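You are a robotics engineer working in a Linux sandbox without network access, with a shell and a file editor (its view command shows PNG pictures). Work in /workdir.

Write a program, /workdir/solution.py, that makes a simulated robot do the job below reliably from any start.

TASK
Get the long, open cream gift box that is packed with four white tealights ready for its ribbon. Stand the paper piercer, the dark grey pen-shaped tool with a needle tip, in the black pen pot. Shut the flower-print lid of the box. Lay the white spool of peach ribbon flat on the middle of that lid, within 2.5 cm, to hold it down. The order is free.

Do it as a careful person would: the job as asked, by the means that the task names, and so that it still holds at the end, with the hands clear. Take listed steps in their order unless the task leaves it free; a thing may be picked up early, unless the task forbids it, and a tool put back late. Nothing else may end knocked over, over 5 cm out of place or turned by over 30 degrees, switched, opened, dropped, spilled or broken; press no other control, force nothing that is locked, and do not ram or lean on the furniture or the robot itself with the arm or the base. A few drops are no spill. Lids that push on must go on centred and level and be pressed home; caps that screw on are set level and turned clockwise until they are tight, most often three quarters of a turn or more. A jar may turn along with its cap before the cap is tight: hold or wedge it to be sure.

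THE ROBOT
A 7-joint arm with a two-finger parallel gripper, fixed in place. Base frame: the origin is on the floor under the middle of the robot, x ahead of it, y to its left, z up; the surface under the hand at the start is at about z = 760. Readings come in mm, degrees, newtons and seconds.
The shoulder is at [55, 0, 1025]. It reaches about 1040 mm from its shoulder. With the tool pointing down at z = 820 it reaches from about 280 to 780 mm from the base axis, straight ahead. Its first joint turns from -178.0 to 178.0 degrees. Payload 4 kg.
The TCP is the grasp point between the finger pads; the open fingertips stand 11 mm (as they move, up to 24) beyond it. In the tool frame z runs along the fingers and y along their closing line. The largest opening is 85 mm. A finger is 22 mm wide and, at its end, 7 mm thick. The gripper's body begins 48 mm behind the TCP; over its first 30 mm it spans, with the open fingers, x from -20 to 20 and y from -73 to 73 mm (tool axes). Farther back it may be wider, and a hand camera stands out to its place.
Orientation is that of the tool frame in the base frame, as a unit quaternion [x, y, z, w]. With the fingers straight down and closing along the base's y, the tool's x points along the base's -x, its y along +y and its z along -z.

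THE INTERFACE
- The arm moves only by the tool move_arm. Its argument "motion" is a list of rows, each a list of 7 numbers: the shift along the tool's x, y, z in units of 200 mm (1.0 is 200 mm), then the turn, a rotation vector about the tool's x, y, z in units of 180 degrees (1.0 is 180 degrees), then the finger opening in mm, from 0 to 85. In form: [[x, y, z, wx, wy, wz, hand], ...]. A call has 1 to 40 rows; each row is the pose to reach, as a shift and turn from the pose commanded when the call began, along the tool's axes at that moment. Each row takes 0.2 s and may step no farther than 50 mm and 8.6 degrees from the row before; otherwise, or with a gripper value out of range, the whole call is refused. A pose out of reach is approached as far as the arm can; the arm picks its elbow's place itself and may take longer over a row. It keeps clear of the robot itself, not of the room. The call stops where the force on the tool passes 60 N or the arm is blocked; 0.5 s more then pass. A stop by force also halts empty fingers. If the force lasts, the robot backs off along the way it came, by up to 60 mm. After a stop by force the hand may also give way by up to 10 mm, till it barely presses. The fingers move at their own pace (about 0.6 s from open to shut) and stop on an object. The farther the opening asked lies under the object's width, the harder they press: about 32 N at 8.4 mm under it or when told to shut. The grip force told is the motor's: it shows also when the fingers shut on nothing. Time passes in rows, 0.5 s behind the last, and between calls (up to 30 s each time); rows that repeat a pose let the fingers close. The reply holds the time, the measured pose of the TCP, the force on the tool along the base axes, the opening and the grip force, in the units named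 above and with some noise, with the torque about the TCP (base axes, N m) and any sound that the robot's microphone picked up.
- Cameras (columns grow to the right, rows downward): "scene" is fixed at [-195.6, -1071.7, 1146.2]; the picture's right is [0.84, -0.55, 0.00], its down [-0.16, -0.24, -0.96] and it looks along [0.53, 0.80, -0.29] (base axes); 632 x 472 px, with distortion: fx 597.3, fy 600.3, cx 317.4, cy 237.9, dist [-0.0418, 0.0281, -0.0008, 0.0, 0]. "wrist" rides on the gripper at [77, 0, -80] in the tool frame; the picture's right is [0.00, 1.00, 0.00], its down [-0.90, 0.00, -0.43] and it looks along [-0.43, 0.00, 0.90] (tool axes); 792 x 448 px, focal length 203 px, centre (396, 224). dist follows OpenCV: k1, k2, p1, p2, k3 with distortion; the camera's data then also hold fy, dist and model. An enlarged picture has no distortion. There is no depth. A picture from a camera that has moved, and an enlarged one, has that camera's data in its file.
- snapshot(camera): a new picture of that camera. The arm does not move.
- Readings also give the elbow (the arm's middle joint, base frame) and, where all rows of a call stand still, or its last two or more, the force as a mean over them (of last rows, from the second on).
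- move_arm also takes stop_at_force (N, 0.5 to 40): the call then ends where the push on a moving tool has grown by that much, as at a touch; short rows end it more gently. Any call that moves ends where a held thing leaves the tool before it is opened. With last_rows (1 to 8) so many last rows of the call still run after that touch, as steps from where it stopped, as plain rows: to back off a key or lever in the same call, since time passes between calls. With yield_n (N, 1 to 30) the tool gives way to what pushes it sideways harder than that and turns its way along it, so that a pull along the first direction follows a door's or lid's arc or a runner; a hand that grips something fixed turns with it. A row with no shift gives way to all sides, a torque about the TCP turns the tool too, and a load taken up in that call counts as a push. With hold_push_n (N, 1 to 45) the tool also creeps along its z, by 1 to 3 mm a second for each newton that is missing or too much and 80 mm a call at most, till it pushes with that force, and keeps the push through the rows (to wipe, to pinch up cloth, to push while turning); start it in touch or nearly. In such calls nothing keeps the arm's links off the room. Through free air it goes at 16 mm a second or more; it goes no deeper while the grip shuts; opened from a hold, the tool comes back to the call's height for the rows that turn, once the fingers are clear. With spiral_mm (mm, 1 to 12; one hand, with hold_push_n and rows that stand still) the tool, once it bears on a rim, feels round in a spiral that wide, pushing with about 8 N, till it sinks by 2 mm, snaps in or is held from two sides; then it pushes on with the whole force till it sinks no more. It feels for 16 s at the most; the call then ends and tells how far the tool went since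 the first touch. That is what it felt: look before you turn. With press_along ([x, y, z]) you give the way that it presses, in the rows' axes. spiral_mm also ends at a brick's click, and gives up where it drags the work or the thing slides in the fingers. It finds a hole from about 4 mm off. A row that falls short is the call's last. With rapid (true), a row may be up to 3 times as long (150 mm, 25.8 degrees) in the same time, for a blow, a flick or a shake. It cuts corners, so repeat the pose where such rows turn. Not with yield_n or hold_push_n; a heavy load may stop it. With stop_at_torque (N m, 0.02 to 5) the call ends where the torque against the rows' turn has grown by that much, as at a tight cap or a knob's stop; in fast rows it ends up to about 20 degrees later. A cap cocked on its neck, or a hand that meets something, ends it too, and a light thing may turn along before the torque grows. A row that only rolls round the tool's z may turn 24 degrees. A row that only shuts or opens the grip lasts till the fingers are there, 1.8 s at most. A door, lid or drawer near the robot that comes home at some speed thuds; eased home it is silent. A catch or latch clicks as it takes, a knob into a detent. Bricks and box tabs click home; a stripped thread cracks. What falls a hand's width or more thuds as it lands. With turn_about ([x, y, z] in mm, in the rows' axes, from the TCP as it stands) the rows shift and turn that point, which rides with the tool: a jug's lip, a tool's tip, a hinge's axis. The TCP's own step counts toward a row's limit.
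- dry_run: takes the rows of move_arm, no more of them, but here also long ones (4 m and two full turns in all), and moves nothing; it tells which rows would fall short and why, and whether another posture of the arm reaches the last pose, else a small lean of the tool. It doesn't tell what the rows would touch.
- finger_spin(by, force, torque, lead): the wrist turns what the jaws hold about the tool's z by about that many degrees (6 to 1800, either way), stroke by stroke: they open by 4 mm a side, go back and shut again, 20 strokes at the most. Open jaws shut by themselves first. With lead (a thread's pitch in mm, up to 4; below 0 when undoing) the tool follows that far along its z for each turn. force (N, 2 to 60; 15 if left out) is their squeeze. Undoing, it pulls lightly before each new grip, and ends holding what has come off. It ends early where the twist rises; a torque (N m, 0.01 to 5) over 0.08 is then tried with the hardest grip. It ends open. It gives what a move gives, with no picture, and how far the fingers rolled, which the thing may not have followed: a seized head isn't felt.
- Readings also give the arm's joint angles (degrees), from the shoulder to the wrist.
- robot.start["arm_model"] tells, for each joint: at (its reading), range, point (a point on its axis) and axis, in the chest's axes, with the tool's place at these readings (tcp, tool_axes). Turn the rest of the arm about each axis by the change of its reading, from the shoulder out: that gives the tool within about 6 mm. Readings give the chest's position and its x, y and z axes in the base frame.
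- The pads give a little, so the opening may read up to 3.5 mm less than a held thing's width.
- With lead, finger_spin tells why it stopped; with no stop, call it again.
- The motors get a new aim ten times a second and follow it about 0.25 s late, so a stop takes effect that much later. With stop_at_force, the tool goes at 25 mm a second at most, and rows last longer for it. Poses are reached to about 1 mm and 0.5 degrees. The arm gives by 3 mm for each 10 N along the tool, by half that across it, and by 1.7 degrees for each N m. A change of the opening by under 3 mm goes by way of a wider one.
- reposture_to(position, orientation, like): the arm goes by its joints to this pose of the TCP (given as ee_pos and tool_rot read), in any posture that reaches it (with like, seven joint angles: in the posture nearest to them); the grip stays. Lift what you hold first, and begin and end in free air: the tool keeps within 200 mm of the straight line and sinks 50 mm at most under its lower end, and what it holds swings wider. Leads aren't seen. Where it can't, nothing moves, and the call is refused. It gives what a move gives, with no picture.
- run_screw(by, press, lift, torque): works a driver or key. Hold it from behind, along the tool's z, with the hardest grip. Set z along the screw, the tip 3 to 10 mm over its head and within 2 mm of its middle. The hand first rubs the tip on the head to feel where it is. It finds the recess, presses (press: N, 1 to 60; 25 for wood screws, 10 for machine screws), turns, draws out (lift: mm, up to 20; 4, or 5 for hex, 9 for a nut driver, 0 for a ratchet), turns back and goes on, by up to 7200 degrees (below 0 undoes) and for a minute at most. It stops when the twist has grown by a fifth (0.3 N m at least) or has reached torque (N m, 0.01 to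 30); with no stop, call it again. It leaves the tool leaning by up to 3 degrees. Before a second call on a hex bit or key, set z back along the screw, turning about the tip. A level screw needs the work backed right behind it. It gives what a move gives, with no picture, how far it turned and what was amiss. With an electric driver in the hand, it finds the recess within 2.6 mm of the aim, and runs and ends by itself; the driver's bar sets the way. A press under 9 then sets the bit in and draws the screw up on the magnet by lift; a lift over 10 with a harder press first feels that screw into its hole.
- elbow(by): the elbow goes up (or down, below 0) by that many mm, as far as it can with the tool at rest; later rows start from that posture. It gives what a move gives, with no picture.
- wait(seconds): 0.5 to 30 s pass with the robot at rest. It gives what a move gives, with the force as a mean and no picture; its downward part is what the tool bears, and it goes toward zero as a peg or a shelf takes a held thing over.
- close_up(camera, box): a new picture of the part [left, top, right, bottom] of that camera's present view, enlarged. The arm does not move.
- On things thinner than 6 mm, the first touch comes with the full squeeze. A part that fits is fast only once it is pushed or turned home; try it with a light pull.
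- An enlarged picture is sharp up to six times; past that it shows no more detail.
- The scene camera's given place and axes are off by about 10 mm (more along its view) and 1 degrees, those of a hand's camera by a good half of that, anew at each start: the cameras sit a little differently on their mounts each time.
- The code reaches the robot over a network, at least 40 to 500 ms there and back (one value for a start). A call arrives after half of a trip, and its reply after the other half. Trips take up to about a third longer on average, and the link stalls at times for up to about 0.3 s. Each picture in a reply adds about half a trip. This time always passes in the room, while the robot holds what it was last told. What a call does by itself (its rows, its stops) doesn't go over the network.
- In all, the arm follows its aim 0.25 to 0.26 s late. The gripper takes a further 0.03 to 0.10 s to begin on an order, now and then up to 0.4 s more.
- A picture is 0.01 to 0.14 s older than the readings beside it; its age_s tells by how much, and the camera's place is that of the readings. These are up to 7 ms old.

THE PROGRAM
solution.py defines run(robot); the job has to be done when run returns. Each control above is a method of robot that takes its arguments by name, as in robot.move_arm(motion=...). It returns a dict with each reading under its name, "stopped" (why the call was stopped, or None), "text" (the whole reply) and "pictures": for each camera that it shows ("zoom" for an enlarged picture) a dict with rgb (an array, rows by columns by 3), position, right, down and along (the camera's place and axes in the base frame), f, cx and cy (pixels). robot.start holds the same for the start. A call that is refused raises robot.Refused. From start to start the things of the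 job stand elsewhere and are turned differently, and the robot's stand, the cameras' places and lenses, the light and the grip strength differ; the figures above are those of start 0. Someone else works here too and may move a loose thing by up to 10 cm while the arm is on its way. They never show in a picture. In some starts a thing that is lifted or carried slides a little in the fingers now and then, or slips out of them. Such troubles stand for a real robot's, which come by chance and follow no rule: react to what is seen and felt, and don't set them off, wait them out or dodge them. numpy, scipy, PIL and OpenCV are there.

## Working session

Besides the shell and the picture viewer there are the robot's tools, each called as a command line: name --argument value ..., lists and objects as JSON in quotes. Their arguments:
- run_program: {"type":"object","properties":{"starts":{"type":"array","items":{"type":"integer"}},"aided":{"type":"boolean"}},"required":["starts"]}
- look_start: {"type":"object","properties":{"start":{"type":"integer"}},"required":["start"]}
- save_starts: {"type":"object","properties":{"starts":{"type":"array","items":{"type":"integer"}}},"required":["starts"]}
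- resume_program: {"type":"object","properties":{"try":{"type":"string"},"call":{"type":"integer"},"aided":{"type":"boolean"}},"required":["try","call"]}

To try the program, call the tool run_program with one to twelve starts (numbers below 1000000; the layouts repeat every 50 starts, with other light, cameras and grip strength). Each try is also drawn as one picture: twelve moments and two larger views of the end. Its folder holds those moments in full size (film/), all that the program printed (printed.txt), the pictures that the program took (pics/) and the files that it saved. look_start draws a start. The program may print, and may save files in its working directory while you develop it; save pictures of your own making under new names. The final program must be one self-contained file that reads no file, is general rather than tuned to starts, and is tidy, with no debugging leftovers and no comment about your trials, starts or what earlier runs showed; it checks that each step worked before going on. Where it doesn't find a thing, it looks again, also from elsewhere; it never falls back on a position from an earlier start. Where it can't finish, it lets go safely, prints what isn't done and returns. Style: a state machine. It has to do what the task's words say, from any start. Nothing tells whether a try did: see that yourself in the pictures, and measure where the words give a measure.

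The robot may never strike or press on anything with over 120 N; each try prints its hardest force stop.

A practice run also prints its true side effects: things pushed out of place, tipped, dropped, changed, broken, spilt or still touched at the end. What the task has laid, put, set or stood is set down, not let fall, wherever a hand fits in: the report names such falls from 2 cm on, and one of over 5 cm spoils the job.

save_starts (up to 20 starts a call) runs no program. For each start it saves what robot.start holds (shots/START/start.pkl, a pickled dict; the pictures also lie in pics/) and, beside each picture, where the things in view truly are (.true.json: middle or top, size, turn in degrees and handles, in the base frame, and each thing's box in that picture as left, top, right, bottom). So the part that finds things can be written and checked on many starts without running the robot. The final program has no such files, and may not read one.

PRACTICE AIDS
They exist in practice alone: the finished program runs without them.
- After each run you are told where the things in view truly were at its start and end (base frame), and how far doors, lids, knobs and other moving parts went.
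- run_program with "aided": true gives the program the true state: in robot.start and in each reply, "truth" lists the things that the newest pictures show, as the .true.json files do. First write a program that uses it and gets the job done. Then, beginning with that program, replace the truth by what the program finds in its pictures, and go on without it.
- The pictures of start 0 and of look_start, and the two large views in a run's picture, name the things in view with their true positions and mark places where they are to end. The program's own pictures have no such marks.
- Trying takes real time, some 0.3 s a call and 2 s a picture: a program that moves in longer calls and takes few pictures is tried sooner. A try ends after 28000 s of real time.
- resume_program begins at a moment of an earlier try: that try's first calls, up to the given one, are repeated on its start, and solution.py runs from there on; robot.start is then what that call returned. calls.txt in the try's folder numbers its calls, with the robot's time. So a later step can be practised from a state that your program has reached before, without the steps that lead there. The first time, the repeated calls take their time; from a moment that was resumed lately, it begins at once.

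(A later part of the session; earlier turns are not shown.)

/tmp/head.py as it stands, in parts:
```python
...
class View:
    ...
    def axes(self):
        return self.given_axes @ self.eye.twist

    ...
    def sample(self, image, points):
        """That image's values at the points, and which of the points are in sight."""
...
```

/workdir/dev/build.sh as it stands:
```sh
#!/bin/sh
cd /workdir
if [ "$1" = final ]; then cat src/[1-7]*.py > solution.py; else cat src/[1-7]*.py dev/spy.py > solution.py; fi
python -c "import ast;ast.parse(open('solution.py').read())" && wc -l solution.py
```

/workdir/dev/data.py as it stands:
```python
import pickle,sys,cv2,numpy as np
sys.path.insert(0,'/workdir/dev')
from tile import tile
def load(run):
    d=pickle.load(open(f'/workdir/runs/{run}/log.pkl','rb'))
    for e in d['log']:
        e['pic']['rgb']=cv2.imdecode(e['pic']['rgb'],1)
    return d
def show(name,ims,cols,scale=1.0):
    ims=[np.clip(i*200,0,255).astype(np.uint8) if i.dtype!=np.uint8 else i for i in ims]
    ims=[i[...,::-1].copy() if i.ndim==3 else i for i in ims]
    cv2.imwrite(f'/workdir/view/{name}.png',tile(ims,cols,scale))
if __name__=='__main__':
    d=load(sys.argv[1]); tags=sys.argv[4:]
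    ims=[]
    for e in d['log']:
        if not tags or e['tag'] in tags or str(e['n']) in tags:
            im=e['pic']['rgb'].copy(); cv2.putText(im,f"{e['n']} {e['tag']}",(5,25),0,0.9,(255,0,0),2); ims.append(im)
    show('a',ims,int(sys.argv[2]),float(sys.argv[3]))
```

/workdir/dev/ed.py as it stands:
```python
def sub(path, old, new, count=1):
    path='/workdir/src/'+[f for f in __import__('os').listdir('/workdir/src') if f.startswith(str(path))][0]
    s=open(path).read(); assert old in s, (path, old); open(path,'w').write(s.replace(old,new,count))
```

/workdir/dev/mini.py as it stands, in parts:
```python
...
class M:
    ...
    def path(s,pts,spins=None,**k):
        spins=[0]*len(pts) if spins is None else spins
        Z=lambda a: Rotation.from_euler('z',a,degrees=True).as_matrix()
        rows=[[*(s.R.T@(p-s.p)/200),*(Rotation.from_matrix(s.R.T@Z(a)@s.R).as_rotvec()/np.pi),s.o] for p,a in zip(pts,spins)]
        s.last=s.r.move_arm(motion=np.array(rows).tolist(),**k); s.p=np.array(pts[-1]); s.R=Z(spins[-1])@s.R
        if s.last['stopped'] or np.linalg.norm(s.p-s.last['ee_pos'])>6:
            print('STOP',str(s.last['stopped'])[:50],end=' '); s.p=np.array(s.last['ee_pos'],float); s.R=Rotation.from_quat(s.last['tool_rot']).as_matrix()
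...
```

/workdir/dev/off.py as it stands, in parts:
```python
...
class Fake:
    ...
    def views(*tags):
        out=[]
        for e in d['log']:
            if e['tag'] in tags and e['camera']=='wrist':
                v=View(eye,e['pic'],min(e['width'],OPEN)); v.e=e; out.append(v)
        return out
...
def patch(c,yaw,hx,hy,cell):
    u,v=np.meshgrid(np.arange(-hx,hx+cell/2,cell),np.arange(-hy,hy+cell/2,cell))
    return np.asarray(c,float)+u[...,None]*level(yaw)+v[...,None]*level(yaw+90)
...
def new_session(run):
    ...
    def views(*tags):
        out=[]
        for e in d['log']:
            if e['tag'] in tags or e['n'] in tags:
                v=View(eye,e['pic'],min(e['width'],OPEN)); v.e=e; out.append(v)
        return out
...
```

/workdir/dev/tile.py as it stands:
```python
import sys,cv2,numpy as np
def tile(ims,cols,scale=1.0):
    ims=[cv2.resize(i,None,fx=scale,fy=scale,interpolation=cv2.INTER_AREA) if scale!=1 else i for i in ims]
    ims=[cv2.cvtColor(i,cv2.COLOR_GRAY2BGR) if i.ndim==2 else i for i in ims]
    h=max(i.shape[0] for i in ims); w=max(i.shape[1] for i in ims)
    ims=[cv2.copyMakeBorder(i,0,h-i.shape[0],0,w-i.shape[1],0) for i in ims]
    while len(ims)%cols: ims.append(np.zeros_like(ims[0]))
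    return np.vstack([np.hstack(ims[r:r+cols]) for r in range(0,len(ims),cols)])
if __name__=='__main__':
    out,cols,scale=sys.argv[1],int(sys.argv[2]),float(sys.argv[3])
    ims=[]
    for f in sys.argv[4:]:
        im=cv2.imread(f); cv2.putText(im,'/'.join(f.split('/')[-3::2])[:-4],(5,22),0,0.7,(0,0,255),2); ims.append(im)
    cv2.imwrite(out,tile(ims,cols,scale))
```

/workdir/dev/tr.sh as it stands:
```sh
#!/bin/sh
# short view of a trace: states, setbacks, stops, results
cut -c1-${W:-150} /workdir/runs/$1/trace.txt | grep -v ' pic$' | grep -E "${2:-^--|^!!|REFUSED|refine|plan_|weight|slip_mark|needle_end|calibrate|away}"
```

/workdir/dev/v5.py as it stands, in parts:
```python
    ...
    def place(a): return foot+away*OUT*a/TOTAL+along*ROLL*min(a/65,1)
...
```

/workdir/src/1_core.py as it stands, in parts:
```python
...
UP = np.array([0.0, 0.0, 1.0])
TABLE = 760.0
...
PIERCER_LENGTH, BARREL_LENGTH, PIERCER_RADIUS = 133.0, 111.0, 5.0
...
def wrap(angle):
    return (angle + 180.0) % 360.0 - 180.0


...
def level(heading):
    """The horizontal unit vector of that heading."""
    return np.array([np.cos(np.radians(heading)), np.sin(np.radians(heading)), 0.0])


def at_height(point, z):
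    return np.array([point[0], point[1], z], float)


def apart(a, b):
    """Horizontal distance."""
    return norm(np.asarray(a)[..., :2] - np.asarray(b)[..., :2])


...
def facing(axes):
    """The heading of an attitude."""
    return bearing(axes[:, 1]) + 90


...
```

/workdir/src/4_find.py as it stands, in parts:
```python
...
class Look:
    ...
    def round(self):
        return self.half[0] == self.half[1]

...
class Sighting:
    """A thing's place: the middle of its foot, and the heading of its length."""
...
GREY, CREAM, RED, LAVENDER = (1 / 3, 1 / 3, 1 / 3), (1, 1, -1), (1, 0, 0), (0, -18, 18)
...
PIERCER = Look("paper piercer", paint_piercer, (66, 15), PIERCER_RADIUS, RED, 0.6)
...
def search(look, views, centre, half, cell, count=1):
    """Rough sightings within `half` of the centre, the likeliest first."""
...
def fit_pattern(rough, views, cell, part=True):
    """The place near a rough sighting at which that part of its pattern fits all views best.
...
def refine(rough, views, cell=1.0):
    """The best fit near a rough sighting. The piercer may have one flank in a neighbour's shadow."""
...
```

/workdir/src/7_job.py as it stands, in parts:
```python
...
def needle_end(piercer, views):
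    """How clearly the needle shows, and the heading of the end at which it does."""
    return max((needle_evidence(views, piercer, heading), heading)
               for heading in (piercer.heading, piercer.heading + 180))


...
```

resume_program --try "040_start25" --call 93

```text
start 25: the program ran to its end; ended at 2524 s after 956 calls; force stops 0; side effects: none; picture: runs/042_start25/film.png
truly, at the start (base frame, mm): paper piercer middle [401.0, -706.0, 770.0], turned -109.0 degrees; pen pot top [188.0, -580.0, 764.0], turned -48.0 degrees; flowered gift box lid middle [396.0, -618.0, 806.0], turned to 110.0 degrees (shut 0.0, open 135.0); peach ribbon spool middle [502.0, -658.0, 771.0], turned -135.0 degrees; pen middle [198.0, -553.0, 835.0], turned -112.0 degrees; pencil middle [219.0, -573.0, 849.0], turned -167.0 degrees; marker pen middle [179.0, -566.0, 831.0], turned 59.0 degrees; pencil middle [157.0, -587.0, 849.0], turned 14.0 degrees; pen middle [206.0, -601.0, 835.0], turned 134.0 degrees; pen middle [181.0, -607.0, 835.0], turned 72.0 degrees; pen pot middle [188.0, -580.0, 809.0], turned -48.0 degrees; tealight middle [406.0, -556.0, 773.0], turned -135.0 degrees; tealight middle [385.0, -587.0, 773.0], turned -68.0 degrees; flowered gift box middle [374.0, -603.0, 774.0], turned -124.0 degrees; tealight middle [364.0, -619.0, 773.0], turned -1.0 degrees; tealight middle [342.0, -650.0, 773.0], turned 66.0 degrees
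truly, at the end (base frame, mm): paper piercer middle [362.0, -555.0, 770.0], turned 60.0 degrees; pen pot top [188.0, -580.0, 764.0], turned -48.0 degrees; flowered gift box lid middle [372.0, -602.0, 784.0], turned to -0.0 degrees (shut 0.0, open 135.0); peach ribbon spool middle [371.0, -605.0, 791.0], turned -175.0 degrees; pencil middle [219.0, -573.0, 849.0], turned -167.0 degrees; pen middle [198.0, -553.0, 835.0], turned -112.0 degrees; marker pen middle [179.0, -566.0, 831.0], turned 59.0 degrees; pencil middle [157.0, -587.0, 849.0], turned 14.0 degrees; pen middle [206.0, -601.0, 835.0], turned 134.0 degrees; pen middle [181.0, -607.0, 835.0], turned 72.0 degrees; pen pot middle [188.0, -580.0, 809.0], turned -48.0 degrees; ribbon middle [370.0, -603.0, 791.0], its own corners [[382.0, -573.0, 796.0], [382.0, -573.0, 787.0], [339.0, -587.0, 787.0], [339.0, -587.0, 796.0]], 14% lying open; flowered gift box middle [374.0, -603.0, 774.0], turned -124.0 degrees; chipboard tag middle [576.0, -364.0, 761.0], turned -127.0 degrees
truly, parts that move: flowered gift box lid turns from 0 (shut) to 135 (open) degrees: 110 at the start, -0 to 110 on the way, -0 at the end; green gift box lid turns from 0 (shut) to 135 (open) degrees: -0 at the start, -0 to -0 on the way, -0 at the end; punch lever turns from 0 (shut) to 20 (open) degrees: -0 at the start, -0 to -0 on the way, -0 at the end; top desk pedestal drawer slides from 0 (shut) to 455 (open) mm: 0 at the start, 0 to 0 on the way, 0 at the end
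While standing the piercer in the pot: the paper piercer was not found.
While standing the piercer in the pot: the paper piercer was not found.
While standing the piercer in the pot: the paper piercer was not found.
While standing the piercer in the pot: the paper piercer was not found.
While standing the piercer in the pot: the paper piercer was not found.
While standing the piercer in the pot: the paper piercer was not found.
While standing the piercer in the pot: the paper piercer was not found.
While standing the piercer in the pot: the paper piercer was not found.
While standing the piercer in the pot: the paper piercer was not found.
While standing the piercer in the pot: the paper piercer was not found.
While standing the piercer in the pot: the paper piercer was not found.
While standing the piercer in the pot: the paper piercer was not found.
While standing the piercer in the pot: the paper piercer was not found.
While standing the piercer in the pot: the paper piercer was not found.
While standing the piercer in the pot: the arm did not get to its aim.
While standing the piercer in the pot: the paper piercer was not found.
Not done: standing the piercer in the pot.
```

```bash
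cd /workdir; W=170 sh dev/tr.sh 042_start25 '^--|^!!|REFUSED|piercer/|needle_end' | awk '/refine/{split($0,a,"L"); if (a[length(a)]+0<0.55) next} {print}' | cut -c1-170 | head -70
```

```text
-- survey 
-- shut_lid 
-- measure_pot 
-- find_piercer 
      search [<paper piercer/piercer [902.8, -546.0, 763.0] h55.0 L0.79> <paper piercer/piercer [137.8, -353.5, 763.0] h40.0 L0.76> <paper piercer/piercer [315.3, -178.5,
      search [<paper piercer/piercer [163.8, -311.5, 763.0] h35.0 L0.28> <paper piercer/piercer [31.8, -459.5, 763.0] h0.0 L-0.00> <paper piercer/piercer [31.8, -459.5, 7
      search [<paper piercer/piercer [209.3, -284.5, 763.0] h0.0 L-0.00> <paper piercer/piercer [209.3, -284.5, 763.0] h0.0 L0.00> <paper piercer/piercer [209.3, -284.5, 
      search [<paper piercer/piercer [281.3, -915.5, 763.0] h155.0 L0.45> <paper piercer/piercer [203.3, -965.5, 763.0] h135.0 L0.27> <paper piercer/piercer [243.3, -851.
      refine <paper piercer/piercer [294.1, -904.2, 785.8] h165.1 L0.60> 0.3s
      refine <paper piercer/piercer [200.8, -964.7, 760.7] h141.6 L0.62> 0.2s
      refine <paper piercer/piercer [238.5, -855.5, 753.4] h50.4 L0.67> 0.2s
      needle_end [0.014 50.368] 0.0s
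      needle_end [-0.000 141.649] 0.0s
      needle_end [-0.000 345.086] 0.0s
      search [<paper piercer/piercer [597.6, -859.9, 763.0] h150.0 L0.80> <paper piercer/piercer [297.6, -922.4, 763.0] h160.0 L0.74> <paper piercer/piercer [302.6, 260.1
      search [<paper piercer/piercer [276.6, 212.1, 763.0] h155.0 L0.13> <paper piercer/piercer [196.6, 154.1, 763.0] h0.0 L-0.00> <paper piercer/piercer [196.6, 154.1, 7
      search [<paper piercer/piercer [663.1, -706.4, 763.0] h35.0 L0.66> <paper piercer/piercer [761.1, -762.4, 763.0] h140.0 L0.44> <paper piercer/piercer [615.1, -754.4
      refine <paper piercer/piercer [680.0, -699.5, 755.0] h34.8 L0.72> 0.3s
      refine <paper piercer/piercer [607.0, -768.5, 758.7] h44.8 L0.70> 0.3s
      needle_end [-0.000 34.822] 0.0s
      needle_end [0.000 224.798] 0.0s
      search [<paper piercer/piercer [279.6, -916.4, 763.0] h155.0 L0.43> <paper piercer/piercer [275.6, -850.4, 763.0] h135.0 L0.27> <paper piercer/piercer [191.6, -1028
      refine <paper piercer/piercer [300.5, -909.9, 780.0] h168.1 L0.56> 0.3s
      refine <paper piercer/piercer [284.0, -852.1, 771.9] h142.3 L0.63> 0.2s
      needle_end [0.000 142.331] 0.0s
!! SETBACK the paper piercer was not found
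-- recover 
-- measure_pot 
-- find_piercer 
      search [<paper piercer/piercer [597.6, -859.9, 763.0] h150.0 L0.80> <paper piercer/piercer [297.6, -922.4, 763.0] h160.0 L0.74> <paper piercer/piercer [302.6, 260.1
      search [<paper piercer/piercer [360.6, -546.4, 763.0] h60.0 L0.49> <paper piercer/piercer [338.6, -610.4, 763.0] h50.0 L0.15> <paper piercer/piercer [256.6, -648.4,
      refine <paper piercer/piercer [364.9, -537.9, 767.6] h61.8 L0.67> 0.2s
      needle_end [0.073 241.839] 0.0s
      search [<paper piercer/piercer [323.6, -150.9, 763.0] h35.0 L0.13> <paper piercer/piercer [271.6, -220.9, 763.0] h0.0 L-0.00> <paper piercer/piercer [271.6, -220.9,
      search [<paper piercer/piercer [582.1, -785.4, 763.0] h55.0 L0.66> <paper piercer/piercer [644.1, -725.4, 763.0] h35.0 L0.57> <paper piercer/piercer [592.1, -851.4,
      refine <paper piercer/piercer [574.6, -807.5, 753.2] h55.9 L0.72> 0.3s
      refine <paper piercer/piercer [657.5, -719.5, 757.8] h44.7 L0.72> 0.2s
      refine <paper piercer/piercer [582.5, -839.6, 770.0] h126.6 L0.57> 0.2s
      needle_end [0.000 44.717] 0.0s
      needle_end [0.000 55.864] 0.0s
      search [<paper piercer/piercer [592.6, -852.4, 763.0] h120.0 L0.83> <paper piercer/piercer [297.6, -922.4, 763.0] h160.0 L0.75> <paper piercer/piercer [302.6, 260.1
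      search [<paper piercer/piercer [661.1, -707.9, 763.0] h35.0 L0.69> <paper piercer/piercer [587.1, -781.9, 763.0] h55.0 L0.64> <paper piercer/piercer [673.1, -815.9,
      refine <paper piercer/piercer [681.9, -700.9, 752.7] h34.8 L0.73> 0.2s
      refine <paper piercer/piercer [594.7, -785.6, 755.9] h46.2 L0.71> 0.2s
      needle_end [0.000 34.808] 0.0s
      needle_end [0.000 226.151] 0.0s
      search [<paper piercer/piercer [800.1, -102.9, 763.0] h60.0 L0.54> <paper piercer/piercer [908.1, -120.9, 763.0] h55.0 L0.52> <paper piercer/piercer [844.1, -52.9, 
      refine <paper piercer/piercer [921.3, -110.9, 759.0] h57.8 L0.68> 0.3s
      refine <paper piercer/piercer [850.5, -46.9, 754.0] h40.6 L0.69> 0.2s
      needle_end [-0.000 40.559] 0.0s
      needle_end [0.001 57.819] 0.0s
      search [<paper piercer/piercer [801.1, -105.9, 763.0] h55.0 L0.47> <paper piercer/piercer [793.1, -171.9, 763.0] h130.0 L0.45> <paper piercer/piercer [865.1, -171.9
      refine <paper piercer/piercer [784.3, -162.0, 755.2] h142.3 L0.66> 0.2s
      refine <paper piercer/piercer [870.4, -170.7, 757.5] h39.8 L0.57> 0.2s
      needle_end [-0.000 142.303] 0.0s
!! SETBACK the paper piercer was not found
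-- recover 
-- measure_pot 
-- find_piercer 
      search [<paper piercer/piercer [592.6, -852.4, 763.0] h120.0 L0.83> <paper piercer/piercer [297.6, -922.4, 763.0] h160.0 L0.75> <paper piercer/piercer [302.6, 260.1
      search [<paper piercer/piercer [291.6, -858.9, 763.0] h140.0 L0.82> <paper piercer/piercer [351.6, -784.9, 763.0] h15.0 L0.51> <paper piercer/piercer [241.6, -890.9
      refine <paper piercer/piercer [287.9, -861.9, 757.3] h142.4 L0.71> 0.2s
      refine <paper piercer/piercer [347.3, -785.2, 759.5] h13.0 L0.69> 0.2s
      needle_end [0.001 142.359] 0.0s
      needle_end [0.001 192.953] 0.0s
      search [<paper piercer/piercer [370.1, -784.9, 763.0] h15.0 L0.52> <paper piercer/piercer [436.1, -778.9, 763.0] h175.0 L0.44> <paper piercer/piercer [478.1, -862.9
      refine <paper piercer/piercer [346.1, -786.4, 758.0] h12.4 L0.69> 0.2s
      refine <paper piercer/piercer [447.4, -781.3, 756.6] h172.8 L0.69> 0.2s
      refine <paper piercer/piercer [479.4, -877.3, 751.6] h38.0 L0.72> 0.2s
      needle_end [-0.000 38.049] 0.0s
```

```bash
cd /workdir; grep -A4 -E 'refine <paper piercer/piercer \[3[56][0-9]\.[0-9], -5[345]' runs/042_start25/trace.txt | grep -E 'refine <paper piercer/piercer \[3[56][0-9]\.[0-9], -5[345]|needle' | cut -c1-100; grep -B6 -A3 'did not get' runs/042_start25/trace.txt | cut -c1-190; grep needle_end runs/042_start25/trace.txt | awk '{print $2}' | tr -d '[' | sort -g | tail -20 | tr '\n' ' '
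```

```text
      refine <paper piercer/piercer [364.9, -537.9, 767.6] h61.8 L0.67> 0.2s
      needle_end [0.073 241.839] 0.0s
      refine <paper piercer/piercer [365.1, -537.9, 767.5] h61.7 L0.66> 0.2s
      needle_end [0.066 241.726] 0.0s
      refine <paper piercer/piercer [364.5, -538.7, 766.3] h62.1 L0.67> 0.2s
      needle_end [0.073 242.096] 0.0s
      refine <paper piercer/piercer [364.6, -539.0, 767.4] h61.8 L0.67> 0.2s
      needle_end [0.072 241.785] 0.0s
      refine <paper piercer/piercer [365.1, -537.6, 767.2] h62.2 L0.67> 0.2s
      needle_end [0.072 242.193] 0.0s
      refine <paper piercer/piercer [364.9, -538.0, 766.9] h62.1 L0.67> 0.2s
      needle_end [0.076 242.109] 0.0s
855 reposture_to REFUSED it found no way there; nothing moved
856 move 18 t 2308.4 [-94.3, 365.1, 1069.9] F [0.4, 0.6, -0.5] w 85.3 [-175, 26, 96, 98, -23, 75, -20] 
857 move 7 t 2309.3 [-94.3, 365.1, 1069.9] F [0.5, 0.5, 0.8] w 85.3 [-175, 26, 96, 98, -23, 75, -20] 
858 move 1 t 2310.2 [-94.3, 365.1, 1069.9] F [0.5, 0.7, -0.2] w 85.3 [-175, 26, 96, 98, -23, 75, -20] 
859 reposture_to REFUSED it found no way there; nothing moved
860 move 18 t 2311.3 [-94.3, 365.1, 1069.9] F [-0.8, 0.0, 0.7] w 85.3 [-175, 26, 96, 98, -23, 75, -20] 
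!! SETBACK the arm did not get to its aim
-- recover 
861 move 3 t 2312.7 [-94.3, 365.1, 1069.9] F [0.4, -0.4, 0.4] w 85.3 [-175, 26, 96, 98, -23, 75, -20] 
862 move 8 t 2315.0 [-92.5, 365.9, 1120.9] F [0.9, -0.3, 0.8] w 85.3 [-175, 26, 101, 90, -24, 84, -19] 
0.001 0.001 0.001 0.001 0.001 0.001 0.001 0.002 0.002 0.008 0.014 0.014 0.016 0.019 0.066 0.072 0.072 0.073 0.073 0.076 
```

```bash
cd /workdir; cat /tmp/p1.py; ls -d runs/*/log.pkl | wc -l; ls -d runs/*/log.pkl | sed 's/runs.//;s/.log.pkl//' | tr '\n' ' '; df -h /workdir | tail -1
```

```text
import sys,glob,os; sys.path.insert(0,'/workdir/dev')
from off import *
runs=sorted(os.path.basename(os.path.dirname(f)) for f in glob.glob('/workdir/runs/*/log.pkl'))
runs=[r for r in runs if r[:3] in sys.argv[1].split(',')]
for run in runs:
    try: d,arm,eye,views=new_session(run)
    except Exception as e: continue
    L=[e for e in d['log']]
    out=[]
    i=0
    while i<len(L)-2:
        tri=L[i:i+3]
        if all(e['tag'] in('find_piercer','check_pot','check_lid','find_spool','check_spool') and e['tag']==tri[0]['tag'] and e['pic']['position'][2]<1130 for e in tri):
            vs=views(*[e['n'] for e in tri]); i+=3
            c=np.mean([v.place+v.axes[:,2]*(765-v.place[2])/v.axes[2,2] for v in vs],axis=0)
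            fs=[refine(r,vs) for r in search(PIERCER,vs,at_height(c,763),60,2.0,3)]
            fs=[f for f in fs if f.likeness>0.62]
            out+=['%s%d(%d,%d,%d) %.2f/%.3f'%(tri[0]['tag'][0]+tri[0]['tag'].split('_')[1][:2],tri[0]['n'],*f.foot,f.likeness,needle_end(f,vs)[0]) for f in fs if f.likeness<0.86]
        else: i+=1
    print(run,'; '.join(out),flush=True)
88
007_start2 007_start27 007_start4 007_start5 008_start3 008_start4 009_start0 009_start1 009_start10 009_start12 009_start16 009_start2 009_start20 009_start27 009_start29 009_start5 009_start6 011_start0 011_start3 012_start0 012_start11 012_start13 012_start14 012_start15 012_start7 012_start8 012_start9 013_start13 013_start5 013_start7 013_start9 014_start13 014_start5 014_start7 014_start9 015_start13 015_start5 015_start7 015_start9 016_start13 016_start5 016_start7 016_start9 017_start13 017_start5 018_start1 018_start4 021_start0 021_start3 021_start4 021_start5 022_start13 022_start2 022_start23 022_start7 022_start8 022_start9 029_start13 029_start5 029_start7 029_start9 033_start13 033_start5 033_start7 033_start9 034_start13 035_start13 036_start13 036_start17 036_start18 036_start19 036_start21 036_start22 037_start13 037_start18 037_start21 037_start24 037_start25 037_start26 040_start13 040_start25 040_start26 040_start28 041_start1 041_start22 041_start25 041_start28 042_start25 /dev/vda        252G  7.7G   74G  10% /
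```

```bash
cd /workdir; cat > /tmp/q1.py <<'E'
import sys,glob,os; sys.path.insert(0,'/workdir/dev')
from off import *
runs=sorted(os.path.basename(os.path.dirname(f)) for f in glob.glob('/workdir/runs/*/log.pkl'))
runs=[r for r in runs if r[:3]>='018'][int(sys.argv[1])::2]
res=[]
for run in runs:
    try: d,arm,eye,views=new_session(run)
    except Exception as e: continue
    L=d['log']; i=0
    while i<len(L)-2:
        tri=L[i:i+3]
        if all(e['tag'] in('find_piercer','check_pot','check_lid','find_spool','check_spool') and e['tag']==tri[0]['tag'] and e['pic']['position'][2]<1130 for e in tri):
            vs=views(*[e['n'] for e in tri]); i+=3
            c=np.mean([v.place+v.axes[:,2]*(765-v.place[2])/v.axes[2,2] for v in vs],axis=0)
            done=[]
            for r in search(PIERCER,vs,at_height(c,763),60,2.0,3):
                if r.likeness<=0.05: continue
                f=refine(r,vs)
                if f.likeness<0.55 or not -12<f.foot[2]-TABLE<45 or any(apart(f.foot,o)<15 for o in done): continue
                done.append(f.foot)
                n,h=needle_end(f,vs)
                P=patch(f.foot+UP*5,h,90,24,0.5)
                ims=[v.sample(v.colour,P)[0].astype(np.float16) for v in vs]
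                res.append(dict(run=run,n=tri[0]['n'],foot=f.foot,h=h,L=f.likeness,L2=fit_pattern(r,vs,1.0).likeness,needle=n,rough=r.likeness,ims=ims))
        else: i+=1
pickle.dump(res,open(f'/tmp/q1_{sys.argv[1]}.pkl','wb'))
E
export OMP_NUM_THREADS=1; (timeout 560 python /tmp/q1.py 0 & timeout 560 python /tmp/q1.py 1; wait) 2>&1 | tail; ls -la /tmp/q1_*
```

```text
-rw-r--r-- 1 agent agent 227653286 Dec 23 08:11 /tmp/q1_0.pkl
-rw-r--r-- 1 agent agent 158285292 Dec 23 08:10 /tmp/q1_1.pkl
```

```bash
cd /workdir; cat > /tmp/q2.py <<'E'
import pickle,numpy as np,sys,cv2
sys.path.insert(0,'/workdir/dev')
from data import show
R=pickle.load(open('/tmp/q1_0.pkl','rb'))+pickle.load(open('/tmp/q1_1.pkl','rb'))
print(len(R))
sure=[r for r in R if r['L2']>0.8 and r['needle']>0.06]
none=[r for r in R if r['L2']<=0.8 and r['needle']<0.025]
amb=[r for r in R if not(r['L2']>0.8 and r['needle']>0.06) and not (r['L2']<=0.8 and r['needle']<0.025)]
print(len(sure),len(none),len(amb))
amb.sort(key=lambda r:-r['needle'])
ims=[]
for r in amb[:60]:
    im=np.clip(np.float32(r['ims'][1])*200,0,255).astype(np.uint8).copy()
    cv2.putText(im,'%s %.2f %.2f n%.3f'%(r['run'].replace('_start','/'),r['L'],r['L2'],r['needle']),(2,14),0,0.55,(255,0,0),2); ims.append(im)
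show('a',ims,4,0.85)
E
python /tmp/q2.py
```

```text
612
138 402 72
```

View /workdir/view/a.png

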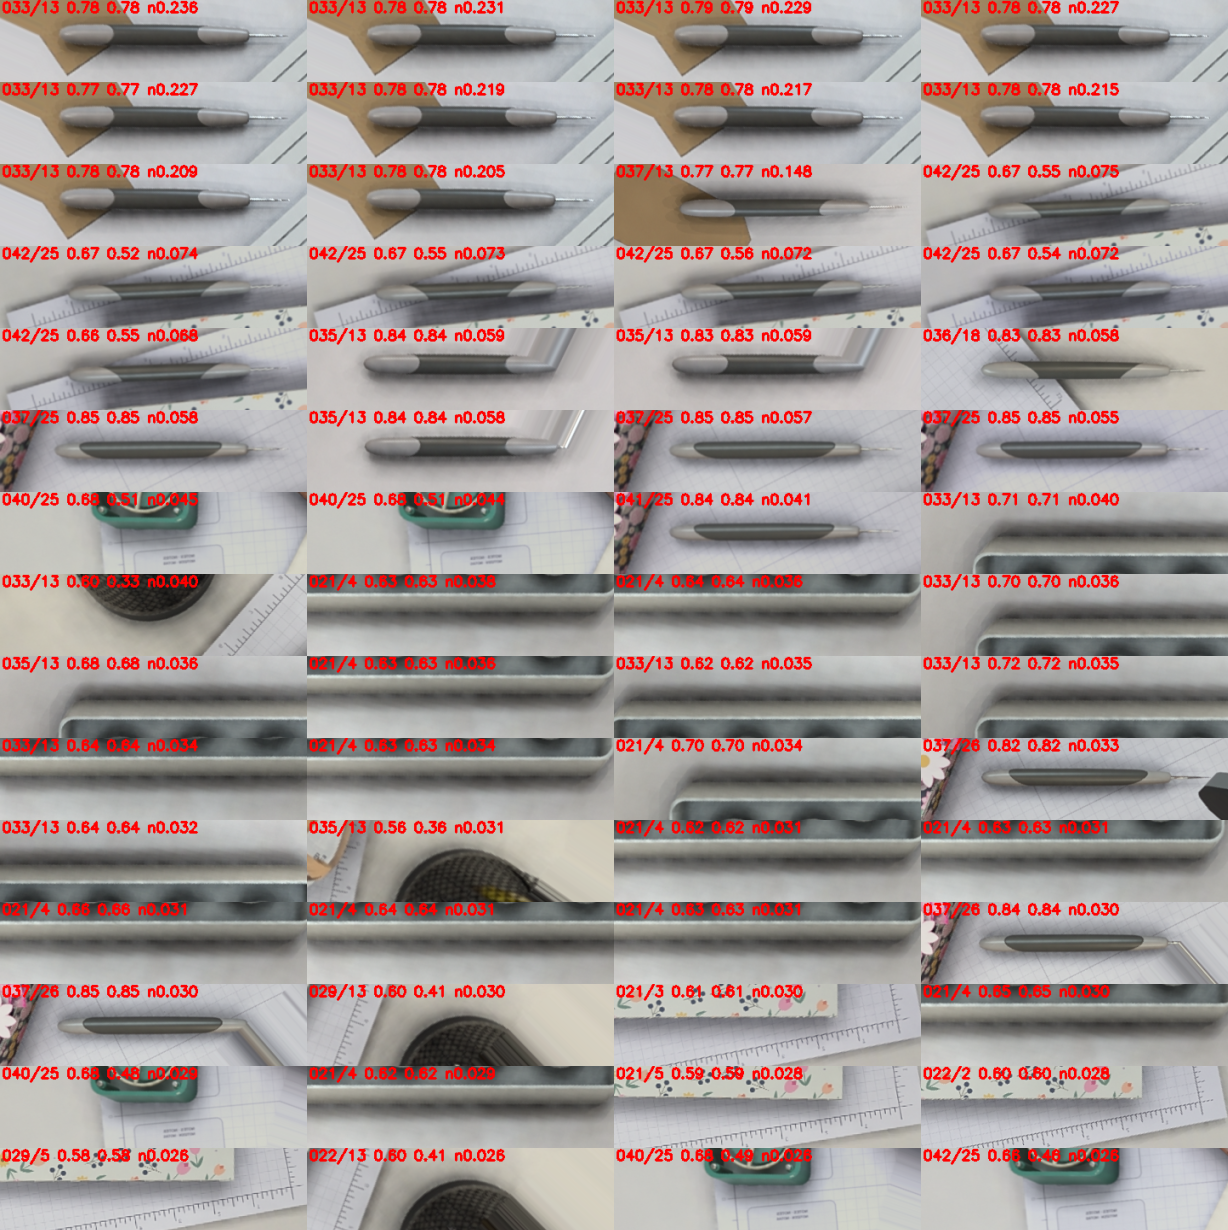

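```bash
cd /workdir; cat > /tmp/q3.py <<'E'
import pickle,numpy as np,sys,cv2
from scipy import ndimage
sys.path.insert(0,'/workdir/dev')
from data import show
R=pickle.load(open('/tmp/q1_0.pkl','rb'))+pickle.load(open('/tmp/q1_1.pkl','rb'))
def caps(r):
    ev=[]
    for im in r['ims']:
        im=np.float32(im); e=[]
        strip=im[44:53].mean(axis=0)   # +-2 mm
        g=strip.mean(axis=1)
        for side in (1,-1):
            p=g[180::side][:110:2]  # per mm from the middle
            p=ndimage.uniform_filter1d(p,3)
            steps=np.log(p[24:50].clip(.05))-np.log(p[17:43].clip(.05))
            e.append(steps.max())
        ev.append(min(e))
    return np.mean(ev),np.min(ev)
def sat(r):
    c=np.mean([np.float32(im)[44:53,140:221].mean(axis=(0,1)) for im in r['ims']],axis=0); return np.ptp(c)/c.mean(), c.mean()
for r in R:
    r['cap'],r['capmin']=caps(r); r['sat'],r['dark']=sat(r)
    r['true']=(r['L2']>0.76 and r['needle']>0.025) or (r['run'] in('042_start25','040_start25') and np.hypot(*(r['foot'][:2]-[365,-539]))<12) or r['L2']>0.82
T=[r for r in R if r['true']]; F=[r for r in R if not r['true']]
for k in 'cap capmin sat dark L needle'.split():
    print(k,'true',np.percentile([r[k] for r in T],[0,2,10,50,90,100]).round(3),'false',np.percentile([r[k] for r in F],[0,50,90,98,99.5,100]).round(3))
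F.sort(key=lambda r:-r['cap']); T.sort(key=lambda r:r['cap'])
ims=[]
for r in T[:16]+F[:32]:
    im=np.clip(np.float32(r['ims'][1])*200,0,255).astype(np.uint8).copy()
    cv2.putText(im,'%s %.2f n%.2f c%.2f s%.2f'%(r['run'].replace('_start','/'),r['L'],r['needle'],r['cap'],r['sat']),(2,14),0,0.55,(255,0,0),2); ims.append(im)
show('a',ims,4,0.85)
E
python /tmp/q3.py
```

```text
cap true [0.32  0.393 0.497 0.553 0.602 0.642] false [0.017 0.096 0.317 0.546 0.662 0.71 ]
capmin true [-0.009  0.355  0.446  0.529  0.567  0.621] false [-0.008  0.07   0.237  0.477  0.547  0.63 ]
sat true [0.018 0.022 0.034 0.053 0.086 0.155] false [0.003 0.037 0.102 0.176 0.331 0.381]
dark true [0.271 0.275 0.315 0.401 0.438 0.472] false [0.243 0.522 0.625 0.654 0.665 0.667]
L true [0.664 0.667 0.804 0.875 0.917 0.932] false [0.552 0.644 0.699 0.729 0.799 0.804]
needle true [0.013 0.03  0.063 0.153 0.229 0.31 ] false [-0.086  0.     0.023  0.035  0.04   0.045]
```

View /workdir/view/a.png

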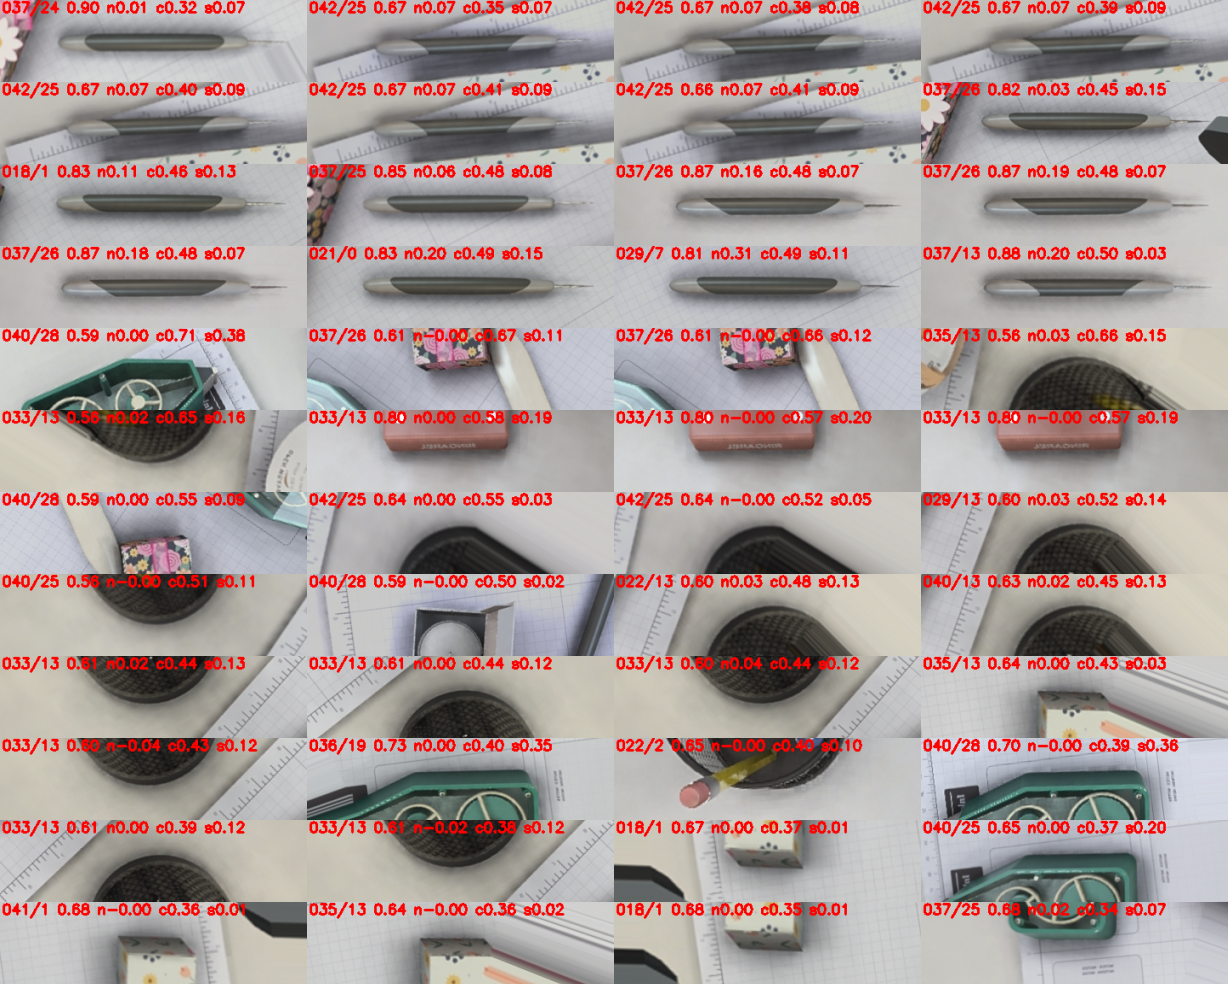

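```bash
cd /workdir; cat > /tmp/q4.py <<'E'
exec(open('/tmp/q3.py').read().split("T=[r for r in R")[0])
def edges(r):
    ev=[]
    for im in r['ims']:
        g=np.log(np.float32(im).mean(axis=2).clip(.05)); e=[]
        for s in (1,-1):
            cols=g[:,180+s*np.arange(80,99)]
            for t in (1,-1):
                p=cols[48+t*np.arange(0,17)]
                e.append(np.mean(abs(p[3:]-p[:-3])[3:].max(axis=0)))
        ev.append(e)
    ev=np.mean(ev,axis=0).reshape(2,2)
    return ev.min(),ev.mean(axis=1).min()
for r in R: r['emin'],r['eend']=edges(r); r['both']=min(r['cap']/3,r['eend'])
T=[r for r in R if r['true']]; F=[r for r in R if not r['true']]
for k in 'emin eend both'.split():
    print(k,'true',np.percentile([r[k] for r in T],[0,2,10,50,90,100]).round(3),'false',np.percentile([r[k] for r in F],[0,50,90,98,99.5,100]).round(3))
for r in sorted(T,key=lambda r:r['both'])[:10]+sorted(F,key=lambda r:-r['both'])[:12]:
    print(r['true'],r['run'],r['n'],r['foot'].round(),'L%.2f n%.3f cap%.2f emin%.3f eend%.3f'%(r['L'],r['needle'],r['cap'],r['emin'],r['eend']))
E
python /tmp/q4.py
```

```text
emin true [0.095 0.098 0.118 0.193 0.247 0.277] false [0.006 0.045 0.095 0.155 0.165 0.222]
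eend true [0.111 0.117 0.157 0.215 0.266 0.327] false [0.008 0.085 0.228 0.308 0.336 0.456]
both true [0.107 0.116 0.146 0.177 0.191 0.208] false [0.006 0.021 0.043 0.09  0.122 0.133]
True 037_start24 72 [ 688. -276.  761.] L0.90 n0.013 cap0.32 emin0.188 eend0.202
True 035_start13 434 [533. -69. 758.] L0.83 n0.063 cap0.63 emin0.104 eend0.111
True 042_start25 634 [ 365. -538.  767.] L0.67 n0.072 cap0.35 emin0.119 eend0.138
True 035_start13 773 [533. -69. 756.] L0.84 n0.100 cap0.61 emin0.095 eend0.116
True 035_start13 370 [533. -71. 756.] L0.85 n0.063 cap0.61 emin0.114 eend0.116
True 035_start13 196 [533. -69. 756.] L0.83 n0.064 cap0.62 emin0.095 eend0.117
True 035_start13 545 [533. -69. 758.] L0.84 n0.062 cap0.63 emin0.107 eend0.118
True 035_start13 733 [533. -68. 758.] L0.83 n0.087 cap0.62 emin0.098 eend0.120
True 035_start13 795 [532. -70. 755.] L0.84 n0.059 cap0.64 emin0.105 eend0.120
True 035_start13 608 [533. -69. 756.] L0.83 n0.059 cap0.64 emin0.099 eend0.120
False 022_start2 97 [ 468. -616.  758.] L0.65 n-0.000 cap0.40 emin0.023 eend0.216
False 033_start13 208 [ 247. -448.  750.] L0.61 n0.000 cap0.39 emin0.020 eend0.143
False 033_start13 380 [ 247. -445.  749.] L0.60 n-0.039 cap0.43 emin0.017 eend0.122
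False 033_start13 670 [ 247. -446.  750.] L0.61 n-0.023 cap0.38 emin0.019 eend0.121
False 033_start13 322 [ 247. -444.  751.] L0.61 n0.022 cap0.44 emin0.016 eend0.110
False 036_start19 72 [ 713. -359.  758.] L0.73 n0.000 cap0.40 emin0.090 eend0.109
False 033_start13 786 [ 247. -444.  749.] L0.60 n0.040 cap0.44 emin0.014 eend0.108
False 022_start9 207 [ 862. -244.  767.] L0.61 n-0.002 cap0.30 emin0.222 eend0.263
False 040_start28 535 [ 717. -458.  761.] L0.70 n-0.000 cap0.39 emin0.092 eend0.098
False 040_start28 535 [ 761. -489.  776.] L0.59 n0.000 cap0.71 emin0.014 eend0.088
False 033_start13 728 [ 247. -451.  752.] L0.61 n0.000 cap0.44 emin0.020 eend0.088
False 041_start28 60 [ 709. -458.  763.] L0.66 n0.000 cap0.24 emin0.083 eend0.091
```

```bash
cd /workdir; cat > /tmp/e2.py <<'E'
import sys; sys.path.insert(0,'/workdir/dev')
from ed import sub
sub(4,'''def lid_evidence(''','''def cap_evidence(views, barrel):
    """How sharply the barrel's pale ends are set off, both from its dark section and on either side."""
    along, across = np.meshgrid(np.arange(17.0, 51.0), np.arange(-2, 8.1, 0.5))
    edges = []
    for view, end, side in product(views, (0, 180), (90, -90)):
        points = (barrel.foot + UP * PIERCER_RADIUS + along[..., None] * level(barrel.heading + end)
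                  + across[..., None] * level(barrel.heading + side))
        shade = np.log(view.sample(view.grey, points)[0].clip(0.05))
        axis, flank = shade[:9].mean(axis=0), shade[7:, -11:-1]
        edges += [np.max(axis[7:] - axis[:-7]) / 3, abs(flank[3:] - flank[:-3]).max(axis=0).mean()]
    return np.reshape(edges, (len(views), -1)).mean(axis=0).min()


def lid_evidence(''')
sub(7,'''    """Dark edges look much like its barrel, so a poorer likeness needs a clearer needle."""
    return sighting.likeness + 2 * min(needle_end(sighting, views)[0], 0.11) > 0.83
''','''    """Dark edges look much like its barrel, so a poorer likeness needs a clearer needle and ends."""
    details = np.minimum([needle_end(sighting, views)[0], cap_evidence(views, sighting)], 0.12)
    return sighting.likeness + 2 * details.sum() > 0.97
''')
E
python /tmp/e2.py; cat > /tmp/q5.py <<'E'
exec(open('/tmp/q3.py').read().split("T=[r for r in R")[0])
from off import cap_evidence,Sighting,PIERCER
class V:
    def __init__(s,im): s.grey=np.float32(im).mean(axis=2)
    def sample(s,g,p): return cv2.remap(g,np.float32(p[...,0]*2+180),np.float32(p[...,1]*2+48),1),None
for r in R:
    r['c']=cap_evidence([V(i) for i in r['ims']],Sighting(PIERCER,np.zeros(3),0.)); r['s']=r['L']+2*(min(r['c'],.12)+min(r['needle'],.12))
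T=[r for r in R if r['true']]; F=[r for r in R if not r['true']]
for k in 'c s'.split():
    print(k,'true',np.percentile([r[k] for r in T],[0,2,10,50,90,100]).round(3),'false',np.percentile([r[k] for r in F],[0,50,90,98,99.5,100]).round(3))
for r in sorted(T,key=lambda r:r['s'])[:9]+sorted(F,key=lambda r:-r['s'])[:8]:
    print(r['true'],r['run'],r['n'],r['foot'].round(),'L%.2f n%.3f c%.3f s%.3f'%(r['L'],r['needle'],r['c'],r['s']))
E
python /tmp/q5.py
```

```text
c true [0.1  0.1  0.12 0.18 0.2  0.22] false [0.01 0.02 0.04 0.06 0.1  0.16]
s true [1.02 1.04 1.17 1.34 1.39 1.41] false [0.4  0.69 0.78 0.83 0.9  0.92]
True 042_start25 254 [ 365. -538.  767.] L0.66 n0.068 c0.111 s1.022
True 042_start25 362 [ 365. -538.  766.] L0.67 n0.075 c0.109 s1.034
True 042_start25 134 [ 365. -538.  768.] L0.67 n0.073 c0.111 s1.035
True 042_start25 519 [ 365. -539.  767.] L0.67 n0.072 c0.112 s1.035
True 042_start25 769 [ 365. -538.  767.] L0.67 n0.074 c0.112 s1.040
True 042_start25 634 [ 365. -538.  767.] L0.67 n0.072 c0.119 s1.051
True 037_start26 122 [ 395. -646.  760.] L0.82 n0.033 c0.160 s1.125
True 037_start25 118 [ 397. -717.  761.] L0.85 n0.022 c0.187 s1.129
True 037_start25 264 [ 397. -719.  760.] L0.85 n0.019 c0.186 s1.129
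False 036_start19 72 [ 713. -359.  758.] L0.73 n0.000 c0.092 s0.918
False 040_start28 475 [ 877. -184.  766.] L0.78 n0.000 c0.067 s0.917
False 040_start28 535 [ 717. -458.  761.] L0.70 n-0.000 c0.101 s0.905
False 033_start13 240 [ 625. -616.  760.] L0.71 n0.040 c0.033 s0.860
False 033_start13 414 [ 626. -615.  759.] L0.72 n0.035 c0.031 s0.852
False 022_start9 207 [ 862. -244.  767.] L0.61 n-0.002 c0.161 s0.847
False 021_start4 409 [ 633. -616.  748.] L0.70 n0.034 c0.034 s0.841
False 035_start13 636 [ 631. -608.  765.] L0.72 n0.026 c0.033 s0.841
```

```bash
cd /workdir; cat > /tmp/e3.py <<'E'
import sys; sys.path.insert(0,'/workdir/dev')
from ed import sub
sub(2,"wrap(facing(a1) - out1) - wrap(facing(a0) - out0) + wrap(out1 - out0)","wrap(facing(a1) - out1) - wrap(facing(a0) - out0) + out1 - out0")
sub(2,"level(out0 + wrap(out1 - out0) * share)","level(out0 + (out1 - out0) * share)")
sub(4,"PIERCER_RADIUS, RED, 0.6)","PIERCER_RADIUS, RED, 0.55)")
E
python /tmp/e3.py; sh dev/build.sh
```

```text
1812 solution.py
```

resume_program --try "040_start25" --call 93

```text
start 25: the program ran to its end; ended at 1642 s after 632 calls; force stops 0; side effects: none; picture: runs/043_start25/film.png
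truly, at the start (base frame, mm): paper piercer middle [401.0, -706.0, 770.0], turned -109.0 degrees; pen pot top [188.0, -580.0, 764.0], turned -48.0 degrees; flowered gift box lid middle [396.0, -618.0, 806.0], turned to 110.0 degrees (shut 0.0, open 135.0); peach ribbon spool middle [502.0, -658.0, 771.0], turned -135.0 degrees; pen middle [198.0, -553.0, 835.0], turned -112.0 degrees; pencil middle [219.0, -573.0, 849.0], turned -167.0 degrees; marker pen middle [179.0, -566.0, 831.0], turned 59.0 degrees; pencil middle [157.0, -587.0, 849.0], turned 14.0 degrees; pen middle [206.0, -601.0, 835.0], turned 134.0 degrees; pen middle [181.0, -607.0, 835.0], turned 72.0 degrees; pen pot middle [188.0, -580.0, 809.0], turned -48.0 degrees; tealight middle [406.0, -556.0, 773.0], turned -135.0 degrees; tealight middle [385.0, -587.0, 773.0], turned -68.0 degrees; flowered gift box middle [374.0, -603.0, 774.0], turned -124.0 degrees; tealight middle [364.0, -619.0, 773.0], turned -1.0 degrees; tealight middle [342.0, -650.0, 773.0], turned 66.0 degrees
truly, at the end (base frame, mm): paper piercer middle [211.0, -587.0, 829.0], turned -32.0 degrees; pen pot top [188.0, -580.0, 764.0], turned -48.0 degrees; flowered gift box lid middle [377.0, -607.0, 784.0], turned to -0.0 degrees (shut 0.0, open 135.0); peach ribbon spool middle [378.0, -607.0, 791.0], turned -173.0 degrees; pencil middle [219.0, -573.0, 849.0], turned -167.0 degrees; pen middle [198.0, -553.0, 835.0], turned -112.0 degrees; marker pen middle [179.0, -566.0, 831.0], turned 59.0 degrees; pencil middle [157.0, -587.0, 849.0], turned 14.0 degrees; pen middle [206.0, -601.0, 835.0], turned 134.0 degrees; pen middle [181.0, -607.0, 834.0], turned 72.0 degrees; pen pot middle [188.0, -580.0, 809.0], turned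 -48.0 degrees; ribbon middle [378.0, -604.0, 791.0], its own corners [[389.0, -574.0, 796.0], [389.0, -574.0, 787.0], [346.0, -589.0, 787.0], [346.0, -589.0, 796.0]], 13% lying open; flowered gift box middle [379.0, -608.0, 774.0], turned -123.0 degrees; chipboard tag middle [576.0, -364.0, 761.0], turned -127.0 degrees
truly, parts that move: flowered gift box lid turns from 0 (shut) to 135 (open) degrees: 110 at the start, -0 to 110 on the way, -0 at the end; punch lever turns from 0 (shut) to 20 (open) degrees: -0 at the start, -0 to -0 on the way, -0 at the end; top desk pedestal drawer slides from 0 (shut) to 455 (open) mm: 0 at the start, 0 to 0 on the way, 0 at the end; green gift box lid turns from 0 (shut) to 135 (open) degrees: -0 at the start, -0 to -0 on the way, -0 at the end
While standing the piercer in the pot: something is in the way of the fingers.
While standing the piercer in the pot: something is in the way of the fingers.
While standing the piercer in the pot: the paper piercer was not found.
While standing the piercer in the pot: the paper piercer was not found.
While standing the piercer in the pot: the paper piercer was not found.
While standing the piercer in the pot: something is in the way of the fingers.
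While standing the piercer in the pot: something is in the way of the fingers.
While standing the piercer in the pot: something is in the way of the fingers.
While standing the piercer in the pot: the paper piercer was not found.
While standing the piercer in the pot: something is in the way of the fingers.
While standing the piercer in the pot: something is in the way of the fingers.
While standing the piercer in the pot: something is in the way of the fingers.
While standing the piercer in the pot: what was held slipped out.
While standing the piercer in the pot: what was held slipped out.
The box is ready for its ribbon.
```

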